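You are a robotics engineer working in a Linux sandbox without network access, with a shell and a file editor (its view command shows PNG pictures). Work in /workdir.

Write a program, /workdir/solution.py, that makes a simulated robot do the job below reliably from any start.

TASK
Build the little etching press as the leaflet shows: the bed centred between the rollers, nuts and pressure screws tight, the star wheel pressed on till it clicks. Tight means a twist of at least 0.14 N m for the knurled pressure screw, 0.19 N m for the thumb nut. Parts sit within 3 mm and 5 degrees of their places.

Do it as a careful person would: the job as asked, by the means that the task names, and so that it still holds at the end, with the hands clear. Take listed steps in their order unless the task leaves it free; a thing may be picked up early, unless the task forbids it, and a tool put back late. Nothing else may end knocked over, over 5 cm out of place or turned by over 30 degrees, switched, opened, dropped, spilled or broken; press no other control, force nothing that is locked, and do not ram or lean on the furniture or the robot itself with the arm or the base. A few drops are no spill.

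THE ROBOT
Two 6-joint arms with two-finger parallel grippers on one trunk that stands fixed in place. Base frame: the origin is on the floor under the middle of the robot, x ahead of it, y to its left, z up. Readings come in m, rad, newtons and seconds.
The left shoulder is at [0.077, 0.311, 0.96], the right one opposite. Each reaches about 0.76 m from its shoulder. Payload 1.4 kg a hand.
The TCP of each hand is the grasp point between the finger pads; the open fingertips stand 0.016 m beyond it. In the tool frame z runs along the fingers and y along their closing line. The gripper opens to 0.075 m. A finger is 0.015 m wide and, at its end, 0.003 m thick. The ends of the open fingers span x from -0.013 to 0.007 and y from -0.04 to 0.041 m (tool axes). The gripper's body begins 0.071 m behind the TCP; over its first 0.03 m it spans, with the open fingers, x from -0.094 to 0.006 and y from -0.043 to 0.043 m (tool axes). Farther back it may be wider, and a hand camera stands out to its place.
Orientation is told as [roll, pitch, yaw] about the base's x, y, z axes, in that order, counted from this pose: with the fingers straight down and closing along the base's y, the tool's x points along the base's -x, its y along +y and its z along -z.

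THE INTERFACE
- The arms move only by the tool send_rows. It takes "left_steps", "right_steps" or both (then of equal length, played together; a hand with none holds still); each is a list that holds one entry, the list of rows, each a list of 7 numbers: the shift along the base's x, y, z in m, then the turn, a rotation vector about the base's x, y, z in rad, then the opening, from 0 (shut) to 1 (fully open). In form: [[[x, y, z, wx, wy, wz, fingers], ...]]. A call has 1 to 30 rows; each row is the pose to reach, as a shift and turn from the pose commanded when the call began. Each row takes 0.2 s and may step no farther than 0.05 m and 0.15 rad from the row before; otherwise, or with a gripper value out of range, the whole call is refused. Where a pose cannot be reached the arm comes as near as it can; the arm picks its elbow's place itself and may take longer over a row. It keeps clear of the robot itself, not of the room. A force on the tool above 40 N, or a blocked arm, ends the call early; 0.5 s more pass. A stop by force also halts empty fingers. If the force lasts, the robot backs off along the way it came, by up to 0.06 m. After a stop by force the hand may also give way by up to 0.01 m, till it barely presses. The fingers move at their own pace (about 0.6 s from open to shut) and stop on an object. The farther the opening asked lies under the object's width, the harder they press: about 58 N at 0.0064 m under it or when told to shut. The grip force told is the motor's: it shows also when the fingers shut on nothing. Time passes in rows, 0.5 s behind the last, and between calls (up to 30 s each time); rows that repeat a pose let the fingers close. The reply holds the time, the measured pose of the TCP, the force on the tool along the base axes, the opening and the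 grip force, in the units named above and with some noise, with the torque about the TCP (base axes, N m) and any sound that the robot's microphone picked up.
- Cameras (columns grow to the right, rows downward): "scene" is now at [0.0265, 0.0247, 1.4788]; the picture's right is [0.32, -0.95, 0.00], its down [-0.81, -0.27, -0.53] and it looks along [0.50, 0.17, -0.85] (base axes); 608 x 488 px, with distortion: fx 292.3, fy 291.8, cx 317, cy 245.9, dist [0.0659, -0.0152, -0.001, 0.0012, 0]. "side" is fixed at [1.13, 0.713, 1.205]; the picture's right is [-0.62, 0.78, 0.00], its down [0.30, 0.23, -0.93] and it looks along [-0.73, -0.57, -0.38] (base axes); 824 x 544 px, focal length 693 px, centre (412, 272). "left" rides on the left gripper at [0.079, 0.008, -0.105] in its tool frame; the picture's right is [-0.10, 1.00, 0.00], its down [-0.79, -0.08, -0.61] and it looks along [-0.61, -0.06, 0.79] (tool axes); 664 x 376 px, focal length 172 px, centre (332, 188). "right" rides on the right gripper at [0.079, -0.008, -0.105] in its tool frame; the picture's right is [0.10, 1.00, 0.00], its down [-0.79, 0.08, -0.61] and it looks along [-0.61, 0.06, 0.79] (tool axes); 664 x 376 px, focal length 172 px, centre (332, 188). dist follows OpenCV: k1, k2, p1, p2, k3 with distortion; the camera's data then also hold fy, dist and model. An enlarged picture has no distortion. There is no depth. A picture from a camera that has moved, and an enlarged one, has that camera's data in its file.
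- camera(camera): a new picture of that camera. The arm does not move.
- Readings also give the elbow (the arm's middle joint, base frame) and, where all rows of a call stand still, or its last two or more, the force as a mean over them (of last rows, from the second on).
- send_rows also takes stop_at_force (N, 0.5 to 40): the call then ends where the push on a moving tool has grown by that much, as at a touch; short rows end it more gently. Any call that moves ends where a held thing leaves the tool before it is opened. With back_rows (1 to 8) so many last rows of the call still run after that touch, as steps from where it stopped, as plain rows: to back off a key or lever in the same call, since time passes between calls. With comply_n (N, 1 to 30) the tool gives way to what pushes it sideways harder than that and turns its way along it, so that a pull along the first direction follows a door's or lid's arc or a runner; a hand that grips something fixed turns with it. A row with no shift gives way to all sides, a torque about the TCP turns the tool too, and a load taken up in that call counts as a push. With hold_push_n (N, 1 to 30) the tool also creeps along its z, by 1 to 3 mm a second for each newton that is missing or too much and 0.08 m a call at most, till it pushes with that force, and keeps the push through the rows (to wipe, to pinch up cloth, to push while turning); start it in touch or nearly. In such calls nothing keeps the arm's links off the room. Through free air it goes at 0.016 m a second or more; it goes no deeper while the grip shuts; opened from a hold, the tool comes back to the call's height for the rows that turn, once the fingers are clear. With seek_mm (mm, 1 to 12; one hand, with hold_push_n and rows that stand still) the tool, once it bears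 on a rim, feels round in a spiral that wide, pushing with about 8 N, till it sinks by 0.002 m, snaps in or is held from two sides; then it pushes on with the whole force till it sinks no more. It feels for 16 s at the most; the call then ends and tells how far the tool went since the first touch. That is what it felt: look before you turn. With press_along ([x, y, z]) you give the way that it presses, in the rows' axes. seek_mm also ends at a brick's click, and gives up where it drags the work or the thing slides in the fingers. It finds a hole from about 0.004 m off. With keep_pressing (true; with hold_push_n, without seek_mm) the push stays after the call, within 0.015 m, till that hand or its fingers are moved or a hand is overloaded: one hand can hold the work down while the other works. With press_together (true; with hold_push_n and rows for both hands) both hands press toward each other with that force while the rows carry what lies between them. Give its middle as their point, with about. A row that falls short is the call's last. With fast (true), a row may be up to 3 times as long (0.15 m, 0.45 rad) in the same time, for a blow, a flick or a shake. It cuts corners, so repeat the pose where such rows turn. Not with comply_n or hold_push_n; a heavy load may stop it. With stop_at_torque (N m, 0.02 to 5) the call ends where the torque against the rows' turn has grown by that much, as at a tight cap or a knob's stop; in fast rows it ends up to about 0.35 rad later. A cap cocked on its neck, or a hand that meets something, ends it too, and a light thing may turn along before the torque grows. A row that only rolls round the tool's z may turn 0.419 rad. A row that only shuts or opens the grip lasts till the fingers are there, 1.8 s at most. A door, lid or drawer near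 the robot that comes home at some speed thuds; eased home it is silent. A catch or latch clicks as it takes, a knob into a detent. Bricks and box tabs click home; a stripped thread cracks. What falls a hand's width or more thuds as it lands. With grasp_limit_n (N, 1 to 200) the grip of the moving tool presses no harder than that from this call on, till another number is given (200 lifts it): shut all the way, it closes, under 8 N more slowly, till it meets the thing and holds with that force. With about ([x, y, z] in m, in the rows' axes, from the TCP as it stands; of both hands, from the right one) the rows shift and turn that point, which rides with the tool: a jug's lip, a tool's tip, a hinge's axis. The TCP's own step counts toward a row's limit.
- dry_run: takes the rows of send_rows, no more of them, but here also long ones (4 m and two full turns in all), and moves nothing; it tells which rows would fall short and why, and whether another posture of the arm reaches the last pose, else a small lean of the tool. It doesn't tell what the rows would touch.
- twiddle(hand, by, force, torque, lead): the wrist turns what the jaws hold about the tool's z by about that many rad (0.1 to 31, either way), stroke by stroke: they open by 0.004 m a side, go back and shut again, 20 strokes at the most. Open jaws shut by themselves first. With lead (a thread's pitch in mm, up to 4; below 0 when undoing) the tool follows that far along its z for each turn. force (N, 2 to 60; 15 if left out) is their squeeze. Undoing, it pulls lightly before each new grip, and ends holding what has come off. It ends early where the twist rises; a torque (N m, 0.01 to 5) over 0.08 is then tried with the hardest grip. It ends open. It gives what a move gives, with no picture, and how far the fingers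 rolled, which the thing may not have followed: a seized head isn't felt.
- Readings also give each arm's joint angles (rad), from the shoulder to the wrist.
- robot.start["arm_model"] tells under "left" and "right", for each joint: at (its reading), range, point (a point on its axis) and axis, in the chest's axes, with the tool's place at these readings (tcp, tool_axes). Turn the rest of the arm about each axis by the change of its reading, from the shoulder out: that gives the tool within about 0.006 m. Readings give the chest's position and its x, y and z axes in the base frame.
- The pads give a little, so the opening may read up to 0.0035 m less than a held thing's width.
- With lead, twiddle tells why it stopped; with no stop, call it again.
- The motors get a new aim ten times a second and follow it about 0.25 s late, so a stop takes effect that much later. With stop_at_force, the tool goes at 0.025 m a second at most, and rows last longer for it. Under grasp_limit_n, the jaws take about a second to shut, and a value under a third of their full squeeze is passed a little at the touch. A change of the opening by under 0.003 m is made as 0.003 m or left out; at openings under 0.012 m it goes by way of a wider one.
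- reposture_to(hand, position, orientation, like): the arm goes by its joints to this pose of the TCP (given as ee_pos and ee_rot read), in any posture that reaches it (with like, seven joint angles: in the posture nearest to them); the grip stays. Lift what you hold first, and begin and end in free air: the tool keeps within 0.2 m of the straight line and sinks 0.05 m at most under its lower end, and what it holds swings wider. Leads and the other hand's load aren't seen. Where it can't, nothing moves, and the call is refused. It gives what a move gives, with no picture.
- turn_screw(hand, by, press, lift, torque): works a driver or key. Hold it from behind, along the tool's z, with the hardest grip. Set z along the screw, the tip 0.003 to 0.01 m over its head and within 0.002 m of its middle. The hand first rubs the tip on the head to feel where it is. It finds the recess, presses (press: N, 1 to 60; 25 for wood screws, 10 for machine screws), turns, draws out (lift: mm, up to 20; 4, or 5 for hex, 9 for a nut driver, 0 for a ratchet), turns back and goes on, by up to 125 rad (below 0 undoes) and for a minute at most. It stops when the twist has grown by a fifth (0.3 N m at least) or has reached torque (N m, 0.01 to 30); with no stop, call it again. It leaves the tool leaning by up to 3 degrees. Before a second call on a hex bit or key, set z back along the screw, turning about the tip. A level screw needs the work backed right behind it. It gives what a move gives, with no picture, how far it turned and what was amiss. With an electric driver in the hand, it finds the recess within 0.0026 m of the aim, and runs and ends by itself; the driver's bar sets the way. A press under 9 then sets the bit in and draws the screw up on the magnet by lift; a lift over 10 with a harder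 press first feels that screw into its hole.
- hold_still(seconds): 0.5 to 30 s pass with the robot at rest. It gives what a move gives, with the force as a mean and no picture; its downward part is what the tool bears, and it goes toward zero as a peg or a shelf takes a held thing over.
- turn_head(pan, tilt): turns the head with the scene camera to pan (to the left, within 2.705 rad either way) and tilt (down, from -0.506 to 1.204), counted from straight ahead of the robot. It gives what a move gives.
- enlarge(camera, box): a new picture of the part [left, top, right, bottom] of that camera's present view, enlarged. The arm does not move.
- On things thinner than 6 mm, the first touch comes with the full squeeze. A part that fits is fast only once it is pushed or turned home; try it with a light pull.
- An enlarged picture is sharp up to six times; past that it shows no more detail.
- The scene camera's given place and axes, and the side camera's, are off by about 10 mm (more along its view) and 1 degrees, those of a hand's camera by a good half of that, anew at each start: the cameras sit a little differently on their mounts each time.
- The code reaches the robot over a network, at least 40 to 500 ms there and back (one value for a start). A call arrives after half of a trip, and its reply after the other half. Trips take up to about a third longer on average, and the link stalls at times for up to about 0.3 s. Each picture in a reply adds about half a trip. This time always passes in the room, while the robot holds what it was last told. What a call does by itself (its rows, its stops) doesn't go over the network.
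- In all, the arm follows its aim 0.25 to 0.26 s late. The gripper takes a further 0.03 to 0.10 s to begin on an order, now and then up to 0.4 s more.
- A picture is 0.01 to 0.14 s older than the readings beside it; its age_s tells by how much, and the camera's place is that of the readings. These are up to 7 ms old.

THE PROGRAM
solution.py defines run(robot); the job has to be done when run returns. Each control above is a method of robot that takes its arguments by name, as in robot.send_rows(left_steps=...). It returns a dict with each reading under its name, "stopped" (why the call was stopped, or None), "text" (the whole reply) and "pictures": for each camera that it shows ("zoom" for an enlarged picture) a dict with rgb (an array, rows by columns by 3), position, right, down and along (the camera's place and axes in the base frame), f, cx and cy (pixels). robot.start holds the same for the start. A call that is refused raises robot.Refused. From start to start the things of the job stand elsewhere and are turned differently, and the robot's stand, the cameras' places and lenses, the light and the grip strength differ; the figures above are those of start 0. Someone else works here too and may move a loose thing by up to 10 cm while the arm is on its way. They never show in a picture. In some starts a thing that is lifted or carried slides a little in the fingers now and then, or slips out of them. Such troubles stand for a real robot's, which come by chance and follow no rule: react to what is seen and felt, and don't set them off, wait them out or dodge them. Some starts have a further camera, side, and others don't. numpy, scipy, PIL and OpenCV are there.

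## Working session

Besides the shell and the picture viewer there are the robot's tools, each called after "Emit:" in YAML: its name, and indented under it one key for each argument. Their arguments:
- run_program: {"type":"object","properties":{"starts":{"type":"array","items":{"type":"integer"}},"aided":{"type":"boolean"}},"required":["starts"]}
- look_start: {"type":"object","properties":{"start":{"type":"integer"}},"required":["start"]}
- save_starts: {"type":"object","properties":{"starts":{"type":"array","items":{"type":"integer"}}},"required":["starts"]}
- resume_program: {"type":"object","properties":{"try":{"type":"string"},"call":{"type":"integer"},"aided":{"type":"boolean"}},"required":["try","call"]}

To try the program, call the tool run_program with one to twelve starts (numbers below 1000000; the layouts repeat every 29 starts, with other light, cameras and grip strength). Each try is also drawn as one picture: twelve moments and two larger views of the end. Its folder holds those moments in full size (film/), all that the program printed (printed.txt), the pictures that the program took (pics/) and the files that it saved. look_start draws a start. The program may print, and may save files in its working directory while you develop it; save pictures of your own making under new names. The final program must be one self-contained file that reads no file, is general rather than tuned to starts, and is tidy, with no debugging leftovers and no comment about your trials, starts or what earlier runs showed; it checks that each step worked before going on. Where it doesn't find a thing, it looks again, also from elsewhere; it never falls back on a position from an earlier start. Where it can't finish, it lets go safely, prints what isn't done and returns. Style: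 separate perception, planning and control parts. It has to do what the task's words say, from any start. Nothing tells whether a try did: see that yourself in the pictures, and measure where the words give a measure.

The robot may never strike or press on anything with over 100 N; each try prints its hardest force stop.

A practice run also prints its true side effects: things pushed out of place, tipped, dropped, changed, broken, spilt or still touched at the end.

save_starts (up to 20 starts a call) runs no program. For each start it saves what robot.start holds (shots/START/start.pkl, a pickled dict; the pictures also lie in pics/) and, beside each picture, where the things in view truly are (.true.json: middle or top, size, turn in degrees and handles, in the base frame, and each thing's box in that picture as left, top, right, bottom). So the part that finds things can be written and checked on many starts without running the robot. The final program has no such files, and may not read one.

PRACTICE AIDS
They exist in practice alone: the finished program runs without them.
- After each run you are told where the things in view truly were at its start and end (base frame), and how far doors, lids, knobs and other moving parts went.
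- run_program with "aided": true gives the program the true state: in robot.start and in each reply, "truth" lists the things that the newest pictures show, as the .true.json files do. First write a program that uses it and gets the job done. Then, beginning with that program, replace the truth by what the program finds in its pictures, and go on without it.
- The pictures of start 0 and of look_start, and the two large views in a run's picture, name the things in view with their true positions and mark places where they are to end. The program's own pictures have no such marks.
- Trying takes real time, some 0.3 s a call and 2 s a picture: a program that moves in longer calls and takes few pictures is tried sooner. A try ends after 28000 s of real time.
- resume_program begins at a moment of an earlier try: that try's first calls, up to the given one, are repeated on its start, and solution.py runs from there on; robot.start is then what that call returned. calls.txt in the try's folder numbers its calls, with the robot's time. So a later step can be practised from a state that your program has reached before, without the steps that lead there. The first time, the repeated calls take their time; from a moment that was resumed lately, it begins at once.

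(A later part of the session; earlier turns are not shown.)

View /workdir/dev/v/a.png

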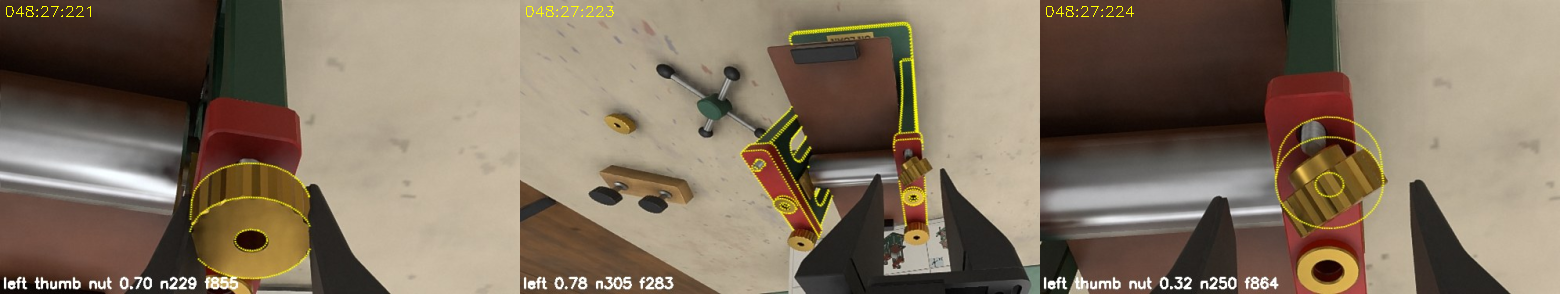

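```bash
cd /workdir; cat src/g_eyes.py src/o_job.py
```

```text
# ======================================================================================
# Perception: taking pictures and reading poses from them
# ======================================================================================
SURE, FINGERS_SURE, BEYOND_DOUBT = 0.58, 0.68, 0.72
STAND_NUDGES = ((0.0004, 0.0004, 0, 0.002), (0.008, 0.008, 0.001, 0.05))
GRIP_PLAY = variances([0.003, 0.0005, 0.003], [0.015, 0.08, 0.015])
STUD_PLAY = variances([0.0004, 0.0004, 0.0001], [0.0005] * 3)
LYING_PLAY = variances([0.002] * 3, [0.01, 0.01, 0.03])
LOCAL_PLAY = variances([0.0008] * 3, [0.003] * 3)
AS_LAID_OUT, OTHERWISE = slice(1), slice(1, None)
ROLLERS = DRIVE_ROLLER, PRESSURE_ROLLER
CARRIERS = {HOLDER: (SCREW,), CRADLE: ROLLERS}


class Sighting:
    """A pose in the base frame that a picture bears out; the more edges agree, the more evidence."""

    def __init__(self, kind, rest, at, fit):
        self.kind, self.rest, self.at, self.score, self.evidence = kind, rest, at, fit.score, fit.evidence(0.45)

    def beats(self, other):
        return self.score > other.score + 0.04 and self.evidence > other.evidence + 0.15 * abs(other.evidence) + 12


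def overlapping(kind, at, other, other_at):
    centres = apply(at, solid_balls(kind.solids)[:, :3])
    return Room(0, placed_solids(other, other_at)).gap(centres, 0.0) < 0


def scattered(placed, spread, count):
    """The pose, and poses about it that are evenly drawn from a covariance of twists."""
    steps = np.random.default_rng(0).standard_normal((count, 6)) @ np.linalg.cholesky(spread).T
    return [placed] + [placed @ twist_pose(step) for step in steps]


def as_it_rests(spread, rest):
    """A covariance of twists, given in the table's axes, in those of a part."""
    carry = adjoint(pose(rest.axes.T))
    return carry @ spread @ carry.T


def nearer_and_farther(placed, middle, reach):
    """Poses along the line of sight to a point of a mesh, within reach, that look a little larger or smaller."""
    sight = apply(placed, middle)
    steps = int(reach / (0.025 * norm(sight)))
    return [moved(placed, 0.025 * k * sight) for k in range(-steps, steps + 1) if k]


class Eyes:
    """The three cameras of the robot."""

    def __init__(self, robot, calibration, bench):
        self.robot, self.calibration, self.bench = robot, calibration, bench
        self.lenses = {name: View(robot.start["pictures"][name]) for name in HANDS + ("scene",)}
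        self.table_colours = {}

    def turn_head(self, pan, tilt):
        self.robot.turn_head(pan=pan, tilt=tilt)
        self.lenses["scene"] = View(self.robot.camera(camera="scene")["pictures"]["scene"])

    def shot(self, arm, points=None):
        """A picture from an arm's camera, or with None from the head's, enlarged about the points."""
        name, near = arm.hand if arm else "scene", []
        lens = self.lenses[name]
        if arm:
            mount = self.calibration.mount(name)
            camera = arm.tool @ mount
            near.append(gripper_screen(arm.width).at(inverse(mount)))
            if arm.held:
                near.append(arm.held.kind.mesh.without_edges().at(inverse(mount) @ arm.grip))
        else:
            camera = self.calibration.camera(name, lens.told)
        low, high = np.zeros(2), lens.size
        if points is not None:
            pixels = np.clip(lens.project(apply(inverse(camera), points)), low, high)
            half = np.clip((np.ptp(pixels, axis=0) / lens.size).max() * 0.53, 1 / 12, 0.5) * lens.size
            middle = np.clip((pixels.min(0) + pixels.max(0)) / 2, half, lens.size - half)
            low, high = middle - half, middle + half
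        reply = self.robot.enlarge(camera=name, box=np.r_[low, high].round(1).tolist())
        return Shot(reply["pictures"]["zoom"], name, self.calibration, near)

    def shot_of(self, arm, kind, at, spare=0.01):
        return self.shot(arm, apply(at, kind.bounds + spare * np.sign(kind.bounds - kind.middle)))

    def track(self, shot, mesh, predict, play, screen, sure=SURE):
        """Fits a mesh where the calibration expects it, and lets the calibration learn from the fit."""
        placed, _, spread = self.calibration.foresee(predict, play)
        prior = placed, np.linalg.inv(spread)
        doubt = math.sqrt(np.trace(spread[:3, :3]))
        fit = refine(shot, mesh, placed, screen, (6, 4, 3, 2, 1.5), prior) if doubt < 0.004 else Fit(placed)
        if fit.score < sure + 0.1:
            guesses = scattered(placed, spread, 4 if doubt < 0.004 else 24)
            guesses += nearer_and_farther(placed, mesh.ends.mean((0, 1)), 2.5 * doubt)
            other = search(shot, mesh, guesses, 0.004 + 2 * doubt, screen, lambda _: prior)
            fit = max(fit, other, key=lambda f: f.score)
        if fit.score >= sure:
            self.calibration.absorb(predict, play, fit)
        return fit

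    def track_stand(self, shot):
        """The stand's pose as this camera sees it from here, or None."""
        cal = self.calibration
        self.table_colours.setdefault(shot.name, ground_colour(shot.rgb.reshape(-1, 3)))
        fit = self.track(shot, self.bench.press().mesh,
                         lambda state: inverse(cal.camera(shot.name, shot.told, state)) @ cal.stand(state),
                         CAMERA_PLAY["scene" if shot.name == "scene" else "hand"],
                         shot.screen(self.bench, STAND, cal.stand(), [STAND] + self.bench.fitted()))
        shot.camera = cal.camera(shot.name, shot.told)
        return shot.camera @ fit.placed if fit.score >= SURE else None

    def follow_stand(self, arm):
        """Like track_stand, for a stand that may have been nudged since it was last seen."""
        for nudge in STAND_NUDGES:
            self.calibration.doubt_stand(nudge)
            stand = self.track_stand(self.shot_of(arm, STAND, self.bench.stand, 0.01 + nudge[0]))
            if stand is not None:
                return stand
        return None

    def track_fingers(self, arm):
        """Learns where the hand's camera sits from how it sees the fingers."""
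        cal, reach = self.calibration, arm.width / 2 + 0.022
        corners = itertools.product((-0.045, 0.02), (-reach, reach), (-0.04, 0.025))
        shot = self.shot(arm, apply(arm.tool, list(corners)))
        fit = self.track(shot, fingers_mesh(arm.width), lambda state: inverse(cal.mount(arm.hand, state)),
                         FINGER_PLAY, None, FINGERS_SURE)
        return fit.score >= FINGERS_SURE

    def lying(self, shot, kind, rest, guesses, radius, without=(), height_doubt=0.002):
        """The best sighting of a part that rests in a given way, about radius from one of the guesses."""
        back, height = inverse(shot.camera), guesses[0][2, 3]
        belief = np.linalg.inv(as_it_rests(variances([0.03, 0.03, height_doubt], [0.015, 0.015, 0.3]), rest))

        def level(placed):
            place = shot.cast(shot.project(placed[:3, 3]), height)
            return back @ rest.levelled(pose((shot.camera @ placed)[:3, :3], place)), belief

        screen = shot.screen(self.bench, kind, guesses[0], without)
        fit = search(shot, kind.mesh, [back @ g for g in guesses], radius, screen, level)
        at = rest.levelled(shot.camera @ fit.placed)
        return Sighting(kind, rest, at, fit if abs(at[2, 3] - height) < 0.006 + 2.5 * height_doubt else Fit(fit.placed))

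    def around(self, shot, kind, rest, pixel, table, radius, without=(), height_doubt=0.002):
        """The best sighting, at any yaw, of a part whose patch is about a pixel."""
        x, y, _ = shot.cast(pixel, table + rest.height)
        return self.lying(shot, kind, rest, rest.poses((x, y, table)), radius, without, height_doubt)

    def reconsider(self, shot, sighting, spot, radius, without=()):
        """The sighting or, if that is doubtful, a clearly better one of the part as it lies in any way at a spot."""
        kind = sighting.kind
        if sighting.score > BEYOND_DOUBT or spot[2] > self.bench.table + 0.07:
            return sighting
        others = [self.around(shot, kind, rest, shot.pixels(spot), self.bench.table, radius, without, 0.003)
                  for rest in kind.rests]
        return max((s for s in others if s.beats(sighting)), key=lambda s: s.evidence, default=sighting)

    def relocate(self, arm, thing, radius=0.015):
        """Looks for a loose part about where it is believed to be; tells whether it is there."""
        kind, rest, shot = thing.kind, thing.rest, self.shot_of(arm, thing.kind, thing.at, radius)
        guesses = [turned_about(rest.levelled(thing.at), thing.at[:3, 3], yaw * DEG * EZ) for yaw in (0, -5, 5)]
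        guesses, away = guesses[:len(rest.yaws)], unit((thing.at - shot.camera)[:3, 3] * [1, 1, 0])
        sighting = self.lying(shot, kind, rest, guesses, radius, [thing], 0.003)
        for far in np.array([1, -1, 2, -2, 3, -3, 4, -4]) * 0.005 if arm else ():
            if sighting.score < BEYOND_DOUBT:
                other = self.lying(shot, kind, rest, moved(np.array(guesses), far * away), radius, [thing], 0.003)
                sighting = other if other.beats(sighting) else sighting
        sighting = self.reconsider(shot, sighting, apply(thing.at, kind.spot), radius, [thing])
        found = sighting.score >= SURE and not self.crowded(sighting, [thing, STAND] + self.bench.fitted())
        if found:
            thing.at, thing.rest = sighting.at, sighting.rest
        return found

    def crowded(self, sighting, without=()):
        """Whether a sighting is where another thing is known to be."""
        return any(kind not in CARRIERS and overlapping(sighting.kind, sighting.at, kind, at)
                   for kind, at in self.bench.placed(without))

    def confirm(self, arm, thing):
        """Measures anew a loose part that this camera has just seen; tells whether it still is there."""
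        kind, shot = thing.kind, self.shot_of(arm, thing.kind, thing.at)
        at = self.closely(shot, kind.mesh, thing.at, as_it_rests(LYING_PLAY, thing.rest),
                          shot.screen(self.bench, kind, thing.at, [thing]), 0.004)
        if at is None or apart(at, thing.at)[0] > 0.006:
            return self.relocate(arm, thing)
        thing.at = thing.rest.levelled(at)
        return True

    def closely(self, shot, mesh, at, spread, screen, radius):
        """The pose of a mesh that is known to within a covariance, or to within radius if that fails."""
        placed = inverse(shot.camera) @ at
        fit = refine(shot, mesh, placed, screen, (8, 6, 4, 3, 2, 1.5, 1.5), (placed, np.linalg.inv(spread)))
        for good, width, count in ((SURE + 0.12, 1, 12), (SURE + 0.02, 3, 80)):
            if fit.score < good:
                prior = placed, np.linalg.inv(4 * width * spread)
                other = search(shot, mesh, scattered(placed, width * spread, count), radius, screen, lambda _: prior, 2 + width)
                fit = other if other.score > fit.score + 0.03 and other.evidence() > 1.1 * fit.evidence() else fit
        return shot.camera @ fit.placed if fit.score >= SURE - 0.08 else None

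    def coloured(self, shot, kind, at):
        """Whether the picture has a kind's colour where the bulk of such a part would be."""
        frame, half, grown = kind.solids[0]
        grid = np.array(list(itertools.product(np.linspace(-0.6, 0.6, 5), repeat=3))) * (half + [grown, grown, 0])
        u, v = np.clip(shot.pixels(apply(at @ frame, grid)), 0, shot.size - 1).astype(int).T
        share = colour_masks(shot.rgb, self.table_colours[shot.name])[kind.patch[0]][v, u].mean()
        log('colour', kind.name, float(share), np.median(shot.rgb[v, u], 0), self.table_colours[shot.name])
        return share > 0.3

    def in_hand(self, arm, shot):
        """Measures anew how the held part sits in the hand; tells whether it was seen there."""
        kind, tool = arm.held.kind, shot.camera @ inverse(self.calibration.mount(arm.hand))
        grip = kind.squared(arm.grip)
        carry = adjoint(inverse(grip) @ shift(*PINCH))
        spread = carry @ GRIP_PLAY @ carry.T + variances(np.zeros(5), [0.05 * (kind is WHEEL)])
        meshes = shot.near[:1] + self.bench.screen(shot.camera, apply(tool @ grip, kind.middle), kind.radius)
        at = self.closely(shot, kind.mesh, tool @ grip, spread, join(*meshes), 0.012)
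        if at is not None:
            arm.grip = kind.nearest(inverse(tool) @ at, arm.grip)
        return at is not None

    def stand_nearby(self, shot, at, without=()):
        """The stand's pose from a close picture of a piece of it and a pose that is nearly right, or None."""
        focus = apply(shot.camera, 0.15 * unit(shot.rays(shot.size / 2)))
        carry = adjoint(inverse(at) @ pose(position=focus))
        screen = shot.screen(self.bench, STAND, at, [STAND] + self.bench.fitted())
        return self.closely(shot, self.bench.press(without).mesh, at, carry @ LOCAL_PLAY @ carry.T, screen, 0.004)

    def studs(self, shot, at):
        """The stand's pose freed of the little play that the bridges have on the studs."""
        placed = inverse(shot.camera) @ at
        fit = refine(shot, STAND.mesh, placed, shot.screen(self.bench, STAND, at, [STAND]), (4, 3, 2, 1.5),
                     (placed, np.linalg.inv(STUD_PLAY)))
        log('studs', fit.score, fit.count, (pose_twist(inverse(placed) @ fit.placed) * 1000).round(2))
        return shot.camera @ fit.placed if fit.score >= SURE else at

    def candidates(self, shot, kinds, rests, without=(), height_doubt=0.002):
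        """For each patch of a fitting colour and size, the sightings of the kinds in a slice of their rests."""
        patches, found = shot.patches(self.bench.table), []
        for kind in kinds:
            colour, least, most = kind.patch
            for (pixel, area), rest in itertools.product(patches.get(colour, ()), kind.rests[rests]):
                if least < area * 1e6 < most:
                    found.append(self.around(shot, kind, rest, pixel, self.bench.table, 0.008 + 0.35 * kind.radius,
                                             without, height_doubt))
        return [s for s in found if s.score > SURE - 0.1]

    def overview(self):
        """Three pictures from the head that cover what the arms reach."""
        return [self.shot(None, [(x, y + side, self.bench.table) for x in (0.22, 0.85) for side in (-0.24, 0.24)])
                for y in (0.07, -0.33, 0.47)]

    def find_stand(self):
        """Looks from the head for the bare stand, by its colour; tells whether it was found."""
        for shot in self.overview():
            found = self.candidates(shot, [STAND], AS_LAID_OUT, [STAND], 0.03)
            for sighting in sorted(found, key=lambda s: -s.evidence)[:1]:
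                self.calibration.doubt_stand([0.02, 0.02, 0.03, 0.05], sighting.at)
                if self.track_stand(self.shot_of(None, STAND, sighting.at, 0.02)) is not None:
                    return True
        return False

    def find_stand_again(self):
        """Looks from the head for the stand all about its last place; tells whether it was found."""
        bench = self.bench
        guesses = [bench.stand @ pose(rot_z(yaw * DEG)) for yaw in range(-36, 37, 6)]
        sighting = self.lying(self.shot_of(None, STAND, bench.stand, 0.1), bench.press(), STAND.rests[0], guesses, 0.11,
                              [STAND] + bench.fitted())
        if sighting.score > SURE - 0.1:
            self.calibration.doubt_stand([0.005, 0.005, 0, 0.02], sighting.at)
        return self.track_stand(self.shot_of(None, STAND, bench.stand, 0.02)) is not None

    def drop_moved(self, shots):
        """Takes off the bench the loose parts that the pictures show to be gone from their places."""
        for thing in [t for kind in PARTS for t in self.bench.loose(kind) if not t.carried]:
            middle = apply(thing.at, thing.kind.middle)
            shot = min(shots, key=lambda s: np.abs(s.pixels(middle) / s.size - 0.5).max())
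            placed, mesh = inverse(shot.camera) @ thing.at, thing.kind.mesh
            screen = shot.screen(self.bench, thing.kind, thing.at, [thing])
            in_sight = len(Outline(shot, mesh, placed, screen)) > 0.6 * len(Outline(shot, mesh, placed))
            if in_sight and self.lying(shot, thing.kind, thing.rest, [thing.at], 0.008, [thing]).score < SURE \
                    and not self.relocate(None, thing):
                self.bench.things.remove(thing)

    def add_missing(self, arm, shots):
        """Puts on the bench those parts in the pictures that it lacks, each after a closer look."""
        bench = self.bench
        for rests in (AS_LAID_OUT, OTHERWISE):
            found = [s for shot in shots for s in self.candidates(shot, bench.lacking(), rests)] if bench.lacking() else []
            looked = []
            for sighting in sorted(found, key=lambda s: -s.evidence):
                kind, spot = sighting.kind, apply(sighting.at, sighting.kind.spot)
                if kind not in bench.lacking() or self.crowded(sighting) \
                        or any(patch == kind.patch and norm(spot - other) < 0.008 for patch, other in looked):
                    continue
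                looked.append((kind.patch, spot))
                best = self.identify(self.shot_of(arm, kind, sighting.at), kind.patch, spot)
                if best.score >= SURE and best.kind in bench.lacking() and not self.crowded(best):
                    bench.things.append(Thing(best.kind, best.at, rest=best.rest))
                    log('ADDED', best.kind.name, best.at[:3, 3] * 1000, best.rest.turn / DEG, best.score)

    def identify(self, shot, patch, spot):
        """The best sighting at a spot of any of the parts that show such a patch."""
        kinds = [kind for kind in PARTS if kind.patch == patch]
        rivals = [self.around(shot, kind, kind.rests[0], shot.pixels(spot), self.bench.table, 0.012) for kind in kinds]
        if max(rival.score for rival in rivals) < BEYOND_DOUBT:
            rivals = [self.reconsider(shot, rival, spot, 0.012) for rival in rivals]
        best = max(rivals, key=lambda s: s.evidence)
        return self.which_roller(shot, best) if best.kind in ROLLERS else best

    def which_roller(self, shot, sighting, without=()):
        """The rollers differ only in one end of the shaft, so each is tried either way round at the same place."""
        way = sighting.kind.rests.index(sighting.rest)
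        rivals = [self.lying(shot, kind, kind.rests[way], [sighting.at @ turn], 0.004, without)
                  for kind in ROLLERS for turn in turns(2)]
        log('which', [round(s.evidence) for s in rivals])
        return max(rivals, key=lambda s: s.evidence)

    def in_seat(self, arm, seat):
        """How far from a seat, along the way there, a part is seen to be in it; or None."""
        kind, stand = seat.kind, self.follow_stand(arm)
        if stand is None:
            return None
        at = stand @ moved(seat.at, 0.003 * seat.out)
        shot = self.shot_of(arm, kind, at)
        placed, spread = inverse(shot.camera) @ at, variances([0.002 + 0.01 * (kind is BED), 0.002, 0.004], [0.02] * 3)
        fit = search(shot, kind.mesh, scattered(placed, spread, 12), 0.01, shot.screen(self.bench, kind, at, ()),
                     lambda _: (placed, np.linalg.inv(spread)))
        seen = shot.camera @ fit.placed
        log('in seat', kind.name, shot.name, fit.score, fit.count, (pose_twist(inverse(at) @ seen) * 1000).round(1))
        if fit.score < SURE or fit.evidence(0.45) < 12 or not (kind in ROLLERS or self.coloured(shot, kind, seen)):
            return None
        return (inverse(stand) @ seen - seat.at)[:3, 3] @ seat.out

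    def add_carriers(self):
        """Puts the holder under the screws and the cradle under the rollers, where each pair is laid out."""
        for carrier, kinds in CARRIERS.items():
            pair = [t.at[:3, 3] for kind in kinds for t in self.bench.loose(kind)]
            if len(pair) == 2 and norm(pair[0] - pair[1]) < 0.09:
                self.bench.things = [t for t in self.bench.things if t.kind is not carrier]
                (x, y, _), (dx, dy, _) = (pair[0] + pair[1]) / 2, pair[0] - pair[1]
                at = flat_pose(x, y, self.bench.table, math.atan2(dy, dx))
                guesses = [at @ pose(rot_z(yaw * DEG)) for yaw in (0, -7, 7)]
                sighting = self.lying(self.shot_of(None, carrier, at), carrier, carrier.rests[0], guesses, 0.01)
                self.bench.things.append(Thing(carrier, sighting.at if sighting.score > SURE - 0.1 else at))
# ======================================================================================
# The job: the leaflet, step by step
# ======================================================================================
TRIES_A_STEP = 8


class Builder:
    """Fills the leaflet's seats in their order, and looks again after whatever goes amiss."""

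    def __init__(self, robot):
        self.worker = Worker(robot)
        self.bench = self.worker.bench
        self.done, self.home = [], None

    def holder(self):
        return next((arm for arm in self.worker.arms.values() if arm.held), None)

    def put_aside(self, arm):
        spot = aside_spot(self.bench, arm.chain, arm.held, inverse(arm.grip), arm.width)
        self.worker.set_down(arm, spot)

    def make_room(self):
        """Brings out the parts that the press will hem in, with the stand slid aside meanwhile if need be."""
        worker, bench = self.worker, self.bench
        for kind in SMALL_PARTS:
            seats, later = SEATS_OF[kind], foreseen(bench, kind, self.home)
            for thing in bench.loose(kind):
                if hemmed_in(later, worker.chains, thing):
                    log('HEMMED', kind.name, thing.at[:2, 3])
                    slide_stand(worker, roomier_stand(bench, worker.chains, thing))
                    transfer = thing in bench.things and staging_transfer(bench, worker.chains, seats, [thing], later)
                    if not transfer:
                        raise Mishap(f"no hand gets at the {kind.name}")
                    worker.set_down(worker.take(transfer), transfer.spot)
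        if apart(bench.stand, self.home)[0] > 0.03:
            slide_stand(worker, self.home)

    def seek(self, seats):
        """Looks for a lost part: first in the seats that it was meant for, then all over the table."""
        bench, kind = self.bench, seats[0].kind
        for seat in seats + [RIGHT_SCREW] * (seats == [LEFT_SCREW]):
            if kind in bench.lacking() and seat.upright and not bench.occupant(seat):
                self.worker.park_both()
                at = self.worker.look_into(seat)
                if at is not None:
                    bench.things.append(Thing(kind, at, True) if seat in seats else Thing(kind, bench.stand @ at))
        if kind in bench.lacking():
            self.worker.search()

    def fetch(self, seats):
        """Takes a part for one of the seats in hand, moving it first if need be; returns the arm and the seat."""
        worker, bench, kind = self.worker, self.bench, seats[0].kind
        arm = self.holder()
        if arm:
            relay = [RIGHT_SCREW] * (seats == [LEFT_SCREW] and arm.hand == "right")
            seat = worker.sees_grip(arm) and (easiest_seat(bench, arm, seats) or easiest_seat(bench, arm, relay))
            if seat in seats:
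                return arm, seat
            if seat:
                put_on_thread(worker, arm, seat, for_good=False)
            else:
                self.put_aside(arm)
        if not bench.loose(kind):
            raise Mishap(f"no {kind.name} is in sight")
        for _ in range(6):
            transfer = next_transfer(bench, worker.chains, seats) or clearing_transfer(bench, worker.chains, seats)
            if transfer is None:
                self.make_room()
                break
            arm = worker.take(transfer)
            if transfer.seat in seats:
                return arm, transfer.seat
            if transfer.seat:
                put_on_thread(worker, arm, transfer.seat, for_good=False)
            else:
                worker.set_down(arm, transfer.spot)
        raise Mishap(f"no hand can bring a {kind.name} to its place")

    def advance(self, seats):
        """Fills one of the seats, or finishes the one that was begun."""
        worker, kind = self.worker, seats[0].kind
        self.seek(seats)
        seat = next((seat for seat in seats if self.bench.occupant(seat)), None)
        if seat is None:
            arm, seat = self.fetch(seats)
            fit = put_on_thread if kind in THREADS else press_wheel_on if kind is WHEEL else Worker.set_in
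            fit(worker, arm, seat)
        elif kind not in THREADS:
            worker.true_up(None, self.bench.occupant(seat), seat)
        if kind in THREADS:
            Turner(worker, self.bench.occupant(seat), seat).work()
        self.done.append(seat)
        log('DONE', kind.name, seat.at[:2, 3] * 1000)

    def centre_bed(self):
        self.worker.park_both()
        self.worker.true_up(None, self.bench.occupant(BED_SEAT), BED_SEAT)

    def persist(self, action):
        """Does something, and again after a new look at the bench if it goes amiss."""
        for tried in range(TRIES_A_STEP):
            try:
                if tried:
                    self.worker.recover()
                return action()
            except Mishap as mishap:
                log('MISHAP', mishap)
                log(snapshot(self, 'mishap'))
                print(f"trouble: {mishap}")
        raise Mishap("too many tries")

    def open_seats(self, seats):
        return [seat for seat in seats if seat not in self.done]

    def build(self):
        if not self.bench.things:
            self.worker.prepare()
            log(compare(self.bench))
            self.worker.search()
            self.home = self.bench.stand
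            log(snapshot(self, 'room'))
        if not self.done:
            with contextlib.suppress(Mishap):
                self.persist(self.make_room)
        for seats in LEAFLET:
            if LEFT_SCREW in self.open_seats(seats):
                self.persist(self.centre_bed)
            while self.open_seats(seats):
                log(snapshot(self, str(len(self.done))))
                self.persist(lambda: self.advance(self.open_seats(seats)))
        self.persist(self.centre_bed)

    def withdraw(self):
        """Leaves the hands empty and clear of the work."""
        if self.holder():
            self.put_aside(self.holder())
        self.worker.park_both()


def run(robot):
    builder = Builder(robot)
    for action in (builder.build, builder.withdraw):
        try:
            action()
        except Mishap as mishap:
            print(f"stopped: {mishap}")
    left = [seat.kind.name for seats in LEAFLET for seat in builder.open_seats(seats)]
    print("not done: " + ", ".join(left) if left else "the press is built")
```

```bash
cd /workdir; grep -h " pull " runs/04[0-8]*/log.txt | awk '{print $0}' | sed 's/.*pull //' | awk '{printf "%s ", $1}' | tr ' ' '\n' | sort -n | awk '{a[int($1)]++} END {for (k in a) print k, a[k]}' | sort -n | tr '\n' ';'; echo; grep -n "MISHAP\|DONE\|TRANSFER" runs/048_start55/log.txt | cut -c1-150
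```

```text
0 2;1 24;2 61;3 45;4 28;5 9;6 2;7 7;8 3;9 4;10 1;12 3;13 3;14 1;17 3;18 10;19 12;20 14;21 18;22 8;23 8;24 8;25 8;26 3;27 5;28 3;29 4;30 8;31 8;32 8;33 4;34 4;35 3;36 3;
92:[  68   73.0   99] TRANSFER long drive roller left 0.470  None tilt 21.306
122:[ 109  153.8  155] DONE long drive roller [0.0, 0.0]
124:[ 109  153.8  155] TRANSFER bed left 0.974  None tilt 10.000
156:[ 148  213.6  205] DONE bed [0.0, 0.0]
158:[ 148  213.6  206] TRANSFER short pressure roller left 0.842  None tilt 21.091
191:[ 188  276.8  257] DONE short pressure roller [0.0, 0.0]
193:[ 188  276.8  257] TRANSFER bearing block left 0.594  None tilt 50.000
228:[ 233  344.9  319] DONE bearing block [0.0, -59.0]
230:[ 233  344.9  320] TRANSFER bearing block right 0.659  [0.38, -0.24] tilt 15.000
241:[ 252  378.4  340] MISHAP the right arm was stopped on its way: stopped in row 9 (right hand): the held thing left the tool; the commanded pose is
257:[ 263  386.6  354] TRANSFER bearing block right 1.187 makeshift [0.4, -0.24] tilt 60.000
269:[ 287  432.7  384] TRANSFER bearing block right 0.704  [0.38, -0.24] tilt 15.000
281:[ 306  464.6  406] TRANSFER bearing block left 0.590  None tilt 50.000
313:[ 347  530.9  465] DONE bearing block [0.0, 59.0]
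315:[ 347  530.9  465] TRANSFER bridge left 1.012  None tilt 45.000
327:[ 359  551.6  479] MISHAP the left arm was stopped on its way: stopped in row 12 (left hand): the held thing left the tool; the commanded pose is 
339:[ 371  560.0  491] TRANSFER bridge left 1.012  None tilt 45.000
365:[ 397  602.9  525] DONE bridge [0.0, 59.0]
367:[ 397  602.9  525] TRANSFER bridge left 0.565  None tilt 45.000
394:[ 434  657.1  579] DONE bridge [0.0, -59.0]
396:[ 434  657.1  580] TRANSFER thumb nut left 0.948  None tilt 50.000
539:[ 560  896.5  914] DONE thumb nut [44.0, 59.0]
541:[ 560  896.5  915] TRANSFER thumb nut right 0.711  None tilt 50.000
717:[ 708 1165.7 1346] DONE thumb nut [44.0, -59.0]
719:[ 708 1165.7 1347] TRANSFER thumb nut right 0.980  None tilt 50.000
853:[ 820 1392.0 1742] DONE thumb nut [-44.0, -59.0]
855:[ 820 1392.0 1748] TRANSFER thumb nut right 1.209  [0.36, -0.16] tilt 10.000
877:[ 839 1433.1 1784] TRANSFER thumb nut left 1.074  None tilt 35.000
889:[ 856 1463.4 1806] MISHAP the left arm was stopped on its way: stopped in row 6 (left hand): the held thing left the tool; the commanded pose is n
895:[ 866 1474.0 1815] TRANSFER thumb nut left 0.760  None tilt 50.000
1107:[1049 1770.9 2172] MISHAP the thumb nut does not find its thread
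1291:[1235 2085.5 2967] DONE thumb nut [-44.0, 59.0]
1296:[1238 2091.8 2972] TRANSFER pressure screw right 0.730  None tilt 65.000
1440:[1353 2329.2 3536] DONE pressure screw [0.0, 59.0]
1442:[1353 2329.2 3536] TRANSFER pressure screw right 0.917  None tilt 60.000
1610:[1498 2607.1 4114] DONE pressure screw [0.0, -59.0]
1612:[1498 2607.1 4114] TRANSFER star wheel right 1.012  None tilt 45.000
1624:[1510 2628.3 4130] MISHAP the right arm was stopped on its way: stopped in row 22 (right hand): the held thing left the tool; the commanded pose 
1633:[1558 2779.3 4210] MISHAP no star wheel is in sight
1638:[1603 2923.7 4288] MISHAP no star wheel is in sight
1642:[1649 3068.9 4368] MISHAP no star wheel is in sight
```

```bash
cd /workdir; cat src/c_parts.py src/n_wheel.py
```

```text
# ======================================================================================
# The kit and the gripper: shapes for seeing, solids for planning. Sizes are in mm.
# ======================================================================================
def stand_mesh():
    side = [(80, 14.5), (80, 23.5), (66, 33.6), (57.2, 51), (54.1, 79), (54.1, 149.9), (9.4, 149.9), (6.4, 146.9)]
    side += arc(0, 71.3, 6.4, 0, -60, 2)
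    plate = prism(side + [(0, 64.9)] + [(-x, z) for x, z in side[::-1]], -7, 7, 0.9)
    window = prism(arc(30, 117.6, 11.1, 0, 180, 5) + arc(30, 71.5, 11.1, 180, 360, 5), -7, 7, 0.9, hole=True)
    stud = lathe([(2.85, 149.9), (2.85, 168.6), (1.9, 170.2)], 12)
    post = lathe([(4.8, 14.5), (4.8, 82.4)], 12)
    half = join(join(plate, window, window.at(mm(-60))).at(mm(0, 59) @ UPRIGHT), stud.at(mm(44, 59)),
                stud.at(mm(-44, 59)), prism(rectangle(6, 46.2, 1.5, 1), 82.4, 88.9).at(mm(84)),
                post.at(mm(84, 34)), post.at(mm(84, -34)))
    return join(half, half.at(HALF_TURN), prism(rectangle(112, 66, 6.7), 2.5, 14.5, 1.1))


def roller_mesh(end):
    return lathe([(5, -end), (5.8, 0.8 - end), (5.8, -50.1), (7.8, -50.1), (7.8, -45), (18, -45), (18, 45), (7.8, 45),
                  (7.8, 50.1), (5.8, 50.1), (5.8, 65.2), (5, 66)], 28).at(Z_TO_Y)


def bed_mesh():
    handle = prism(rectangle(5, 25, 1.5, 1), 5, 21.7, 1).at(mm(104))
    return join(prism(rectangle(110, 50.5, 3), 0, 5), handle, handle.at(HALF_TURN))


def block_mesh():
    side = [(4.75, 0), (6.05, 1.25), (6.05, 26.75), (4.75, 28)]
    web = prism(side + [(-x, z) for x, z in side[::-1]], -7.5, 7.5).at(UPRIGHT)
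    flange = prism(rectangle(13, 2), 3.1, 25, 0.75).at(mm(0, 9.5))
    return join(web, flange, flange.at(HALF_TURN))


def bridge_mesh():
    hole = lathe([(3.42, 0), (3.42, 11.55), (3.87, 12)], 14, hole=True)
    return join(prism(rectangle(55, 10.95, 4), 0, 12, 0.55), hole.at(mm(44)), hole.at(mm(-44)),
                lathe([(9.4, 12), (9.4, 15.5), (8.9, 16)], 20),
                lathe([(4.05, 12), (4.05, 15.55), (4.5, 16)], 16, hole=True)).softened()


def nut_mesh():
    return join(lathe([(7.44, 0), (7.44, 5.05), (12.95, 5.05), (12.95, 14.72), (12.67, 15)], 28),
                lathe([(3.4, 0), (3.4, 14.6), (3.8, 15)], 14, hole=True)).softened()


def screw_mesh():
    return lathe([(3, 0), (4, 1), (4, 19.4), (7.6, 19.4), (7.6, 22), (4, 22), (4, 38.3), (14.8, 38.3), (14.8, 51)], 28)


def wheel_mesh():
    spoke = join(lathe([(3.5, 12), (3.5, 50.5)], 12).at(Z_TO_X), ball(7.75).at(mm(54.5))).at(mm(0, 0, 7.5))
    return join(lathe([(13, 0.5), (13, 25), (11, 27)], 24), *(spoke.at(m) for m in turns(4)))


def cradle_mesh():
    top = [(70, 14), (50, 14), (38, 2), (26, 14)]
    rail = prism([(70, 0)] + top + [(-x, z) for x, z in top[::-1]] + [(-70, 0)], -5, 5).at(mm(0, 36) @ UPRIGHT)
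    return join(rail, rail.at(HALF_TURN), prism(rectangle(10, 31), 0, 6))


def fingers_mesh(width):
    stations = ((-61.5, -90.4, 21.6), (-52.6, -88.4, 20.7), (-46.6, -70.9, 18.9), (-38.6, -52.4, 16),
                (-28.6, -44.2, 12.4), (-18.6, -35.8, 8.7), (-8.6, -27.3, 5.9), (1.4, -18.8, 4.9),
                (11.9, -6.1, 3.6), (13.4, -3.7, 2.6))
    halves = []
    for way in (1, -1):
        rings = []
        for z, back, thickness in stations:
            front, inner = 5.6 + 0.0143 * (13.4 - z), 500 * width - 0.2 + 0.05 * (13.4 - z)
            ring = [(front, inner + thickness), (back, inner + thickness), (back, inner), (front, inner)]
            rings.append([(x / 1000, way * y / 1000, z / 1000) for x, y in ring[::way]])
        halves.append(loft(rings))
    both = join(*halves)
    low = both.ends[:, :, 2].min(1) > -0.055
    return Mesh(both.corners, both.normals, both.signs, both.ends[low], both.sides[low], both.sharp[low] & False)


def gripper_screen(width):
    return join(fingers_mesh(width), prism(rectangle(50, 45), -140, -62).at(mm(-44))).without_edges()


def turns(count, axis=2):
    return pose(axis_turn(axis, np.arange(count) * 2 * math.pi / count))


def box(x, y, z, radius=0.0, frame=np.eye(4)):
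    """A solid from the ranges of its core along x, y, z, grown by radius across z."""
    spans = np.array([x, y, z], float) / 1000
    return frame @ shift(*spans.mean(1)), np.ptp(spans, axis=1) / 2, radius / 1000


def rod(radius, low, high, frame=np.eye(4)):
    return box((0, 0), (0, 0), (low, high), radius, frame)


def both_ways(*solids):
    return [(m @ frame, half, radius) for frame, half, radius in solids for m in turns(2)]


SHOULDER_BEAM = box((-100, 180), (-460, 460), (730, 895))
PINCH, NAIL = np.array([0.001, 0.0, 0.007]), np.array([0.004, 0.0, 0.0145])


def pinches(points, yaws, tilts, by=PINCH):
    """Tool poses that bring a place between the fingertips to the points (mm) at the angles given (degrees)."""
    yaw, tilt = (a.ravel() * DEG for a in np.meshgrid(yaws, tilts, indexing="ij"))
    axes = rot_z(yaw) @ rot_y(-tilt) @ FINGERS_DOWN
    return np.concatenate([pose(axes, np.array(point) / 1000 - axes @ by) for point in points])


class Rest:
    """A way for a part to lie on the table, with the point spot of it over the place.

    turn: from upright, in degrees. yaws: those worth trying. lift: by what bears it, in mm."""

    def __init__(self, mesh, spot, turn, yaws, lift=0):
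        self.turn, self.yaws, self.lift = np.array(turn) * DEG, np.array(yaws) * DEG, lift / 1000
        self.axes = rot(self.turn)
        x, y, z = self.axes @ spot
        self.at = pose(self.axes, (-x, -y, self.lift - (mesh.corners @ self.axes[2]).min()))
        self.height = z + self.at[2, 3]

    def poses(self, place, yaws=None):
        return [flat_pose(*place, yaw) @ self.at for yaw in (self.yaws if yaws is None else yaws)]

    def levelled(self, at):
        """The nearest pose in which the part lies exactly this way."""
        yaw = yaw_of(at[:3, :3] @ self.axes.T) if len(self.yaws) > 1 else 0
        return pose(rot_z(yaw) @ self.axes, at[:3, 3])


class Kind:
    """What is known of a sort of part.

    patch: the colour, the least and the most area (mm2) and the height (mm) of the patch that gives it away.
    alike: the turns that leave it the same. axis: the one that it is round about.
    grasps: the tool poses that hold it, at the opening width. rests: how it is laid out, and how else it may lie."""

    def __init__(self, name, count, mesh, solids, rests, patch=(None, 0, 0, 0), alike=turns(2), axis=None, grasps=None,
                 width=0):
        self.name, self.count, self.mesh, self.solids, self.patch = name, count, mesh, solids, patch[:3]
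        self.alike, self.axis, self.grasps, self.width, self.spot = alike, axis, grasps, width / 1000, patch[3] / 1000 * EZ
        self.rests = [Rest(mesh, self.spot, *rest) for rest in rests]
        self.on_table = next((rest for rest in self.rests if not rest.lift), None)
        corners = mesh.corners.reshape(-1, 3)
        self.bounds = np.array(list(itertools.product(*zip(corners.min(0), corners.max(0)))))
        self.middle = self.bounds.mean(0)
        self.radius = float(np.linalg.norm(corners - self.middle, axis=1).max())

    def nearest(self, at, near):
        """The pose that looks the same as at and is turned least from near."""
        if self.axis is None or self is WHEEL:
            return at
        spin = rotvec(at[:3, :3].T @ near[:3, :3])[self.axis]
        return at @ pose(axis_turn(self.axis, spin))

    def squared(self, grip):
        """The pose in the tool's frame in which both pads lie flat against the part, if grip is near it."""
        if self.axis is None:
            across, centres = grip[:3, :3] @ self.grasps[0][:3, 1], apply(self.alike @ self.grasps[0], PINCH[None])[:, 0]
        else:
            across, centres = EY - grip[1, self.axis] * grip[:3, self.axis], np.zeros((1, 3))
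        turn = turn_onto(across * np.sign(across[1]), EY)
        flat = turned_about(grip, PINCH, turn)
        off = min(apply(flat, centres)[:, 1], key=abs)
        return moved(flat, -off * EY) if norm(turn) < min(0.12, 0.004 / self.radius) and abs(off) < 0.004 else grip


def upright(period=1, step=1, lift=0):
    return (0, 0, 0), range(0, period, step), lift


def tipped(degrees, axis=EY, period=360):
    return degrees * axis, range(0, period, 15)


TILTS, STEEP_TILTS, ALL_ROUND = np.arange(-10, 51, 5), np.arange(-10, 61, 5), np.arange(-180, 180, 7.5)
ROLLER_GRASPS = pinches([(0, y, 3) for y in range(-16, 17, 4)], (90, -90), np.arange(15, 41, 5))
STAND = Kind("stand", 1, stand_mesh(), both_ways(
    box((-54, 54), (52, 66), (0, 150)), box((-80, 80), (52, 66), (0, 34)), box((78, 90), (-46, 46), (0, 89)),
    rod(5, 150, 172, mm(44, 59)), rod(5, 150, 172, mm(-44, 59))) + [box((-112, 112), (-66, 66), (0, 15))],
    [upright(180, 10, lift=2.5)], ("green", 9000, 50000, 50))
DRIVE_ROLLER = Kind("long drive roller", 1, roller_mesh(90.3), [rod(18, -45, 45, Z_TO_Y), rod(6, -90, 66, Z_TO_Y)],
                    [upright(360, 8, lift=7), upright(360, 8)], ("steel", 500, 3500, 8), turns(48, 1), 1,
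                    ROLLER_GRASPS, 36)
PRESSURE_ROLLER = Kind("short pressure roller", 1, roller_mesh(66), [rod(18, -45, 45, Z_TO_Y), rod(6, -66, 66, Z_TO_Y)],
                       [upright(180, 6, lift=7), upright(180, 6)], ("steel", 500, 3500, 8),
                       np.concatenate([turns(48, 1), HALF_TURN @ turns(48, 1)]), 1, ROLLER_GRASPS, 36)
BED = Kind("bed", 1, bed_mesh(), [box((-110, 110), (-50, 50), (0, 5))] + both_ways(box((99, 109), (-25, 25), (0, 22))),
           [upright(180, 6)], ("brown", 7000, 30000, 5), grasps=pinches([(-104, 0, 19)], (90, -90), TILTS), width=10)
BLOCK = Kind("bearing block", 2, block_mesh(), [box((-13, 13), (-11.5, 11.5), (0, 28))],
             [upright(180, 15), tipped(21.5), tipped(90, period=180), tipped(90, EX, 180)], ("brass", 120, 1600, 14),
             grasps=pinches([(0, 0, 24.5)], (0,), TILTS), width=23)
BRIDGE = Kind("bridge", 2, bridge_mesh(), [box((-51, 51), (-7, 7), (0, 11), 4), rod(9.5, 0, 16)],
              [upright(180, 10), tipped(90, EX), tipped(179, EX, 180)], ("red", 500, 4000, 9),
              grasps=pinches([(x, 0, 11.5) for x in (0, -22, -44)], (0,), TILTS[:-1]), width=22)
NUT = Kind("thumb nut", 4, nut_mesh(), [rod(13, 5, 15), rod(7.6, 0, 5)],
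           [upright(), tipped(42.5), tipped(90), tipped(179, period=1)], ("brass", 120, 1600, 10), turns(36), 2,
           pinches([(0, 0, 11)], (0,), STEEP_TILTS), 26)
SCREW = Kind("pressure screw", 2, screw_mesh(), [rod(14.7, 39, 51), rod(4, 0, 39), rod(8, 17, 21)],
             [upright(lift=2), tipped(74), tipped(90), tipped(179, period=1)], ("black", 200, 1400, 45), turns(36), 2,
             pinches([(0, 0, 45)], (0,), np.arange(-10, 76, 5)), 29)
WHEEL = Kind("star wheel", 1, wheel_mesh(), [rod(13, 0, 27)] + both_ways(
    rod(3.5, 0, 50, mm(0, 0, 7.5) @ Z_TO_X), rod(3.5, 0, 50, mm(0, 0, 7.5) @ Z_TO_Y),
    rod(7.7, 0, 15.5, mm(54.5)), rod(7.7, 0, 15.5, mm(0, 54.5))), [upright(90, 8)], ("green", 250, 1400, 16), turns(36), 2,
    pinches([(0, 0, 24)], (0,), TILTS), 26)
HOLDER = Kind("screw holder", 1, prism(rectangle(52, 22, 3.5, 2), 0, 19.5), [box((-52, 52), (-22, 22), (0, 20))],
              [upright(180, 10)])
CRADLE = Kind("roller cradle", 1, cradle_mesh(),
              both_ways(box((-70, 70), (31, 41), (0, 14))) + [box((-10, 10), (-31, 31), (0, 6))], [upright(180, 10)])
MAKESHIFT_GRASPS = {
    BLOCK: (pinches([(0, 0, 20)], range(0, 180, 10), (0, 15, 30, 40, 45, 50, 55)), 0.048),
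    BRIDGE: (np.concatenate([pinches([(0, 0, 12)], range(0, 180, 6), (0, 15, 30, 40, 45, 50, 54), NAIL),
                             pinches([(-48, 0, 3)], range(-24, 25, 8), (30, 40, 45, 50), NAIL)]), 0.04)}
BY_TOP_AND_BOTTOM = UPRIGHT @ pinches([(0, 0, 0)], (0, 180), ALL_ROUND)
FALLEN_GRASPS = {
    BLOCK: (np.concatenate([pinches([(0, 0, 14)], (0, 90), ALL_ROUND), mm(0, 0, 14) @ BY_TOP_AND_BOTTOM]), 0.044),
    BRIDGE: (np.concatenate([pinches([(-22, 0, 4)], (0,), ALL_ROUND), mm(-22, 0, 6) @ BY_TOP_AND_BOTTOM]), 0.036),
    NUT: (pinches([(0, 0, 9)], (0,), ALL_ROUND, (PINCH + NAIL) / 2), 0.042),
    SCREW: (pinches([(0, 0, 44)], (0,), ALL_ROUND, (PINCH + NAIL) / 2), 0.045)}
PARTS = (DRIVE_ROLLER, PRESSURE_ROLLER, BED, BLOCK, BRIDGE, NUT, SCREW, WHEEL)
# ======================================================================================
# Control: pushing. One hand pushes the star wheel on while the other holds the stand from the far side.
# ======================================================================================
WHEEL_PUSHES = (6, 12, 18, 24, 29, 34, 38, 42)
STAND_FRICTION, FLEX_A_NEWTON = 9, 0.0002


def clicks(arm):
    return "click" in arm.heard or "snap" in arm.heard


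def lean_on_stand(worker, arm):
    """Brings the shut fingers to the stand's side; returns the tool's pose there, or None if that can't be."""
    tool, out = brace(worker.bench, arm.chain), side_of(arm.hand) * worker.bench.stand[:3, 1]
    if tool is not None:
        worker.move(arm, arm.chain.joints(moved(tool, 0.035 * out)), 0.002)
        arm.straight(moved(tool, 0.008 * out), 0.01)
        arm.settle(moved(tool, 0.008 * out), FINGERTIP, slackness((2, 3, 2), (5, 5, 5)), 2)
        arm.press(moved(tool, -0.002 * out), FINGERTIP, -2 * out, 5)
        log('brace', (apply(inverse(worker.bench.stand), apply(arm.tool, FINGERTIP)) * 1000).round(1), arm.force, tool[:3, 2])
    return tool


def slide_stand(worker, goal):
    """Slides the stand sideways to a pose, bit by bit and with no more force than that takes."""
    stand = worker.bench.stand
    way = apply(inverse(stand), goal[:3, 3])[1]
    if abs(way) < 0.005:
        return
    arm, along = worker.arms["left" if way < 0 else "right"], np.sign(way) * stand[:3, 1]
    worker.park_both()
    tool, force, gone = lean_on_stand(worker, arm), 5, 0.0
    if tool is None:
        raise Mishap("no hand can slide the stand")
    while gone - FLEX_A_NEWTON * force < abs(way) - 0.002 and force < 30:
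        arm.press(moved(tool, (gone + 0.005) * along), FINGERTIP, force * along)
        step = (apply(arm.tool, FINGERTIP) - apply(tool, FINGERTIP)) @ along - gone
        gone, force = gone + step, force + 1.5 * (step < 0.003) - 1.0 * (step > 0.008)
        log('slide', force, (apply(inverse(stand), apply(arm.tool, FINGERTIP)) * 1000).round(1), arm.force)
    gone -= FLEX_A_NEWTON * force
    arm.press(moved(tool, gone * along), FINGERTIP, np.zeros(3))
    arm.straight(moved(tool, (gone - 0.035) * along), 0.012)
    worker.calibration.doubt_stand([0.005, 0.005, 0, 0.04], moved(stand, gone * along))
    worker.look_round()
    log('slid', way, (pose_twist(inverse(stand) @ worker.bench.stand) * 1000).round(1))


def enter_wheel(worker, arm, seat, turn):
    """Slips the held wheel over the end of the shaft; returns the stand's pose as seen from there."""
    stand = worker.seen_stand(arm)
    for aside in worker.asides(arm):
        out = stand[:3, :3] @ seat.out
        stand = worker.line_up(arm, seat, turn, stand, aside - out * (aside @ out))
        truth(worker, arm, seat, 'before')
        goal = moved(arm.tool, (seat.entry - 0.007 - worker.height(arm, seat, stand)) * out)
        for force in (0, 3):
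            arm.press(goal, arm.grip[:3, 3], -force * out, 4)
            log('enter', force, rel(arm, seat, turn, stand), arm.force)
        stand = worker.sight(arm, seat, stand)
        log('seen', rel(arm, seat, turn, stand))
        truth(worker, arm, seat, 'entered')
        if worker.height(arm, seat, stand) < seat.entry - 0.004:
            return stand
        worker.draw_back(arm, seat, stand)
    raise Mishap("the star wheel does not find the shaft")


def push_wheel(arm, other, home, brace_tool, out):
    """Pushes harder and harder, with the other hand taking up the force; tells whether the wheel clicked."""
    point, clicked = arm.grip[:3, 3], clicks(arm)
    for force in WHEEL_PUSHES:
        if brace_tool is not None and force > STAND_FRICTION:
            other.press(brace_tool, FINGERTIP, (force - STAND_FRICTION) * out)
        ran = arm.press(home, point, -force * out, 4, hold=2)
        log('push', force, (pose_twist(inverse(home @ arm.grip) @ arm.tool @ arm.grip) * 1000).round(1), arm.force, other.force, arm.heard)
        clicked = clicked or clicks(arm) or clicks(other)
        if clicked or not ran:
            break
    arm.press(home, point, -STAND_FRICTION * out)
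    if brace_tool is not None:
        other.press(brace_tool, FINGERTIP, np.zeros(3))
    arm.press(home, point, np.zeros(3))
    return clicked


def press_wheel_on(worker, arm, seat):
    """Pushes the held wheel onto the shaft until it clicks."""
    other, turn = arm.other, worker.bring(arm, seat)
    brace_tool = lean_on_stand(worker, other)
    out = worker.bench.stand[:3, :3] @ seat.out
    try:
        stand = enter_wheel(worker, arm, seat, turn)
        for _ in range(3):
            if push_wheel(arm, other, stand @ seat.at @ turn @ inverse(arm.grip), brace_tool, out):
                break
            stand = worker.sight(arm, seat, worker.seen_stand(arm))
        else:
            if worker.height(arm, seat, stand) > 0.002:
                worker.draw_back(arm, seat, stand)
                raise Mishap("the star wheel does not click")
            print("the star wheel is seen to be home, but no click was heard")
    finally:
        if brace_tool is not None:
            other.straight(moved(brace_tool, -0.035 * out), 0.012)
    thing = worker.release(arm, 0.035 * out)
    thing.at, thing.fitted = seat.at, True
    truth(worker, arm, seat, 'released')
```

```bash
cd /workdir; sed -n 895,1135p runs/048_start55/log.txt | grep -E "seen|felt|sink|pull|first|drawn|MISHAP|TRUTH|dip" | sed 's/^\[ *\([0-9]*\) *\([0-9]*\)[.0-9]* *[0-9]*\]/\1/' | cut -c1-110 | head -70; sed -n 1135,1292p runs/048_start55/log.txt | grep -E "height|TRUTH stop" | tail -8 | cut -c1-170; ls runs/048_start55 runs/048_start55/film
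```

```text
899 dip 0 [-0.6, 0.7, 4.8, -3.9, 27.0, -28.1] [-0.9, 0.0, 0.3]
900 seen [-0.2, -0.1, 6.7, 0.1, -2.8, -28.3]
902 felt [1.9, -2.7, 3.5] [-3.0, -0.5, 1.0]
903 first turn 78.951
904 pull 18.189 [0.8, -0.4, -1.3]
905 drawn back thumb nut 3.459
922 dip 0 [-0.4, -0.6, 4.9, 8.7, 0.9, -37.8] [-1.1, 0.4, 0.5]
923 seen [-0.3, -0.5, 5.7, 7.6, -10.7, -38.6]
924 first turn 78.446
925 pull 21.570 [-0.3, -0.6, -1.4]
926 drawn back thumb nut 6.006
937 dip 0 [-0.5, 0.6, 5.3, 7.6, -16.4, -9.8] [0.0, 0.0, -0.1]
938 seen [-2.4, -0.6, 5.9, 4.2, 4.1, -13.7]
939 first turn 79.833
940 pull 21.051 [-0.1, -0.6, -1.5]
941 drawn back thumb nut 5.451
957 dip 0 [-1.2, 0.4, 4.7, -8.0, 39.9, -34.6] [-0.3, 0.0, 1.7]
958 seen [-2.3, 0.1, 5.3, -16.5, 25.4, -35.0]
959 first turn 78.538
960 pull 21.430 [-0.1, -0.3, -0.4]
961 drawn back thumb nut 5.252
968 dip 0 [0.4, 0.3, 3.8, -1.0, 37.8, 7.7] [-2.2, 0.8, 1.8]
969 seen [0.5, -0.1, 3.3, 2.8, 39.7, 6.4]
970 first turn 81.012
971 pull 18.641 [0.0, -0.7, -0.9]
972 drawn back thumb nut 5.297
983 dip 0 [0.2, 1.6, 4.9, 3.3, 9.7, -18.3] [-1.1, -0.5, -0.4]
984 seen [-0.7, -0.7, 5.9, 2.9, -0.9, -25.9]
985 first turn 79.082
986 pull 23.438 [0.2, 0.2, -1.9]
987 drawn back thumb nut 5.667
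1008 dip 0 [-0.2, -0.7, 4.0, 25.5, -1.1, -27.4] [-0.9, 0.8, -0.7]
1009 seen [-2.8, 1.0, 5.0, 23.0, -13.4, -23.6]
1010 first turn 84.154
1011 pull 21.951 [-0.7, 0.0, -2.6]
1012 drawn back thumb nut 6.988
1023 dip 0 [-1.5, 0.6, 4.9, 5.2, -34.5, -8.6] [-0.3, 0.0, 0.1]
1024 seen [-3.0, 0.3, 5.3, 6.1, -5.4, -9.9]
1025 first turn 80.062
1026 pull 21.427 [-0.6, -1.0, -1.6]
1027 drawn back thumb nut 6.207
1043 dip 0 [1.4, -0.5, 4.7, -0.3, 22.0, -7.9] [-0.4, 1.2, 0.5]
1044 seen [0.2, 0.7, 6.5, -2.1, 38.6, -8.5]
1046 felt [-6.0, 2.4, 3.2] [1.9, -0.4, 1.4]
1047 first turn 80.162
1048 pull 21.793 [-0.5, -0.6, -1.1]
1049 drawn back thumb nut 5.230
1049 MISHAP the thumb nut does not find its thread
1074 dip 0 [-0.0, 0.2, 2.2, 15.3, 4.6, -29.1] [-1.5, 1.0, -0.4]
1075 seen [-0.7, 0.5, 2.6, 18.2, 13.9, -31.4]
1076 first turn 78.581
1077 pull 3.660 [0.6, -1.8, -5.6]
1081 TRUTH released [([0.549, 0.137, 0.915], 164.0, 180)] F [0.0, -0.7, -1.8] M [-0.03, -0.03, 0.0] w 0.0333 0
[1086 1821.8 2237] height [2.4, -1.3, 0.2] 0.451
[1122 1888.1 2389] height [0.3, -0.3, -0.5] -0.468
[1150 1939.0 2506] height [0.4, -0.3, -1.5] -1.522
[1179 1991.9 2674] height [0.5, -0.3, -2.7] -2.708
[1206 2041.7 2825] height [0.8, -0.4, -3.8] -3.731
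[1235 2085.5 2967] height [0.7, -0.3, -4.1] -4.101
runs/048_start55:
calls.txt
film
film.png
log.txt
moves.txt
ov
pics
printed.txt
solution.py
state_0.pkl
state_1.pkl
state_10.pkl
state_11.pkl
state_12.pkl
state_13.pkl
state_2.pkl
state_3.pkl
state_4.pkl
state_5.pkl
state_6.pkl
state_7.pkl
state_8.pkl
state_9.pkl
state_mishap1049.pkl
state_mishap1510.pkl
state_mishap1558.pkl
state_mishap1603.pkl
state_mishap1649.pkl
state_mishap252.pkl
state_mishap359.pkl
state_mishap856.pkl
state_room.pkl

runs/048_start55/film:
00_0s.png
01_85s.png
02_149s.png
03_304s.png
04_475s.png
05_805s.png
06_995s.png
07_1363s.png
08_1681s.png
09_2293s.png
10_2681s.png
11_3069s.png
```

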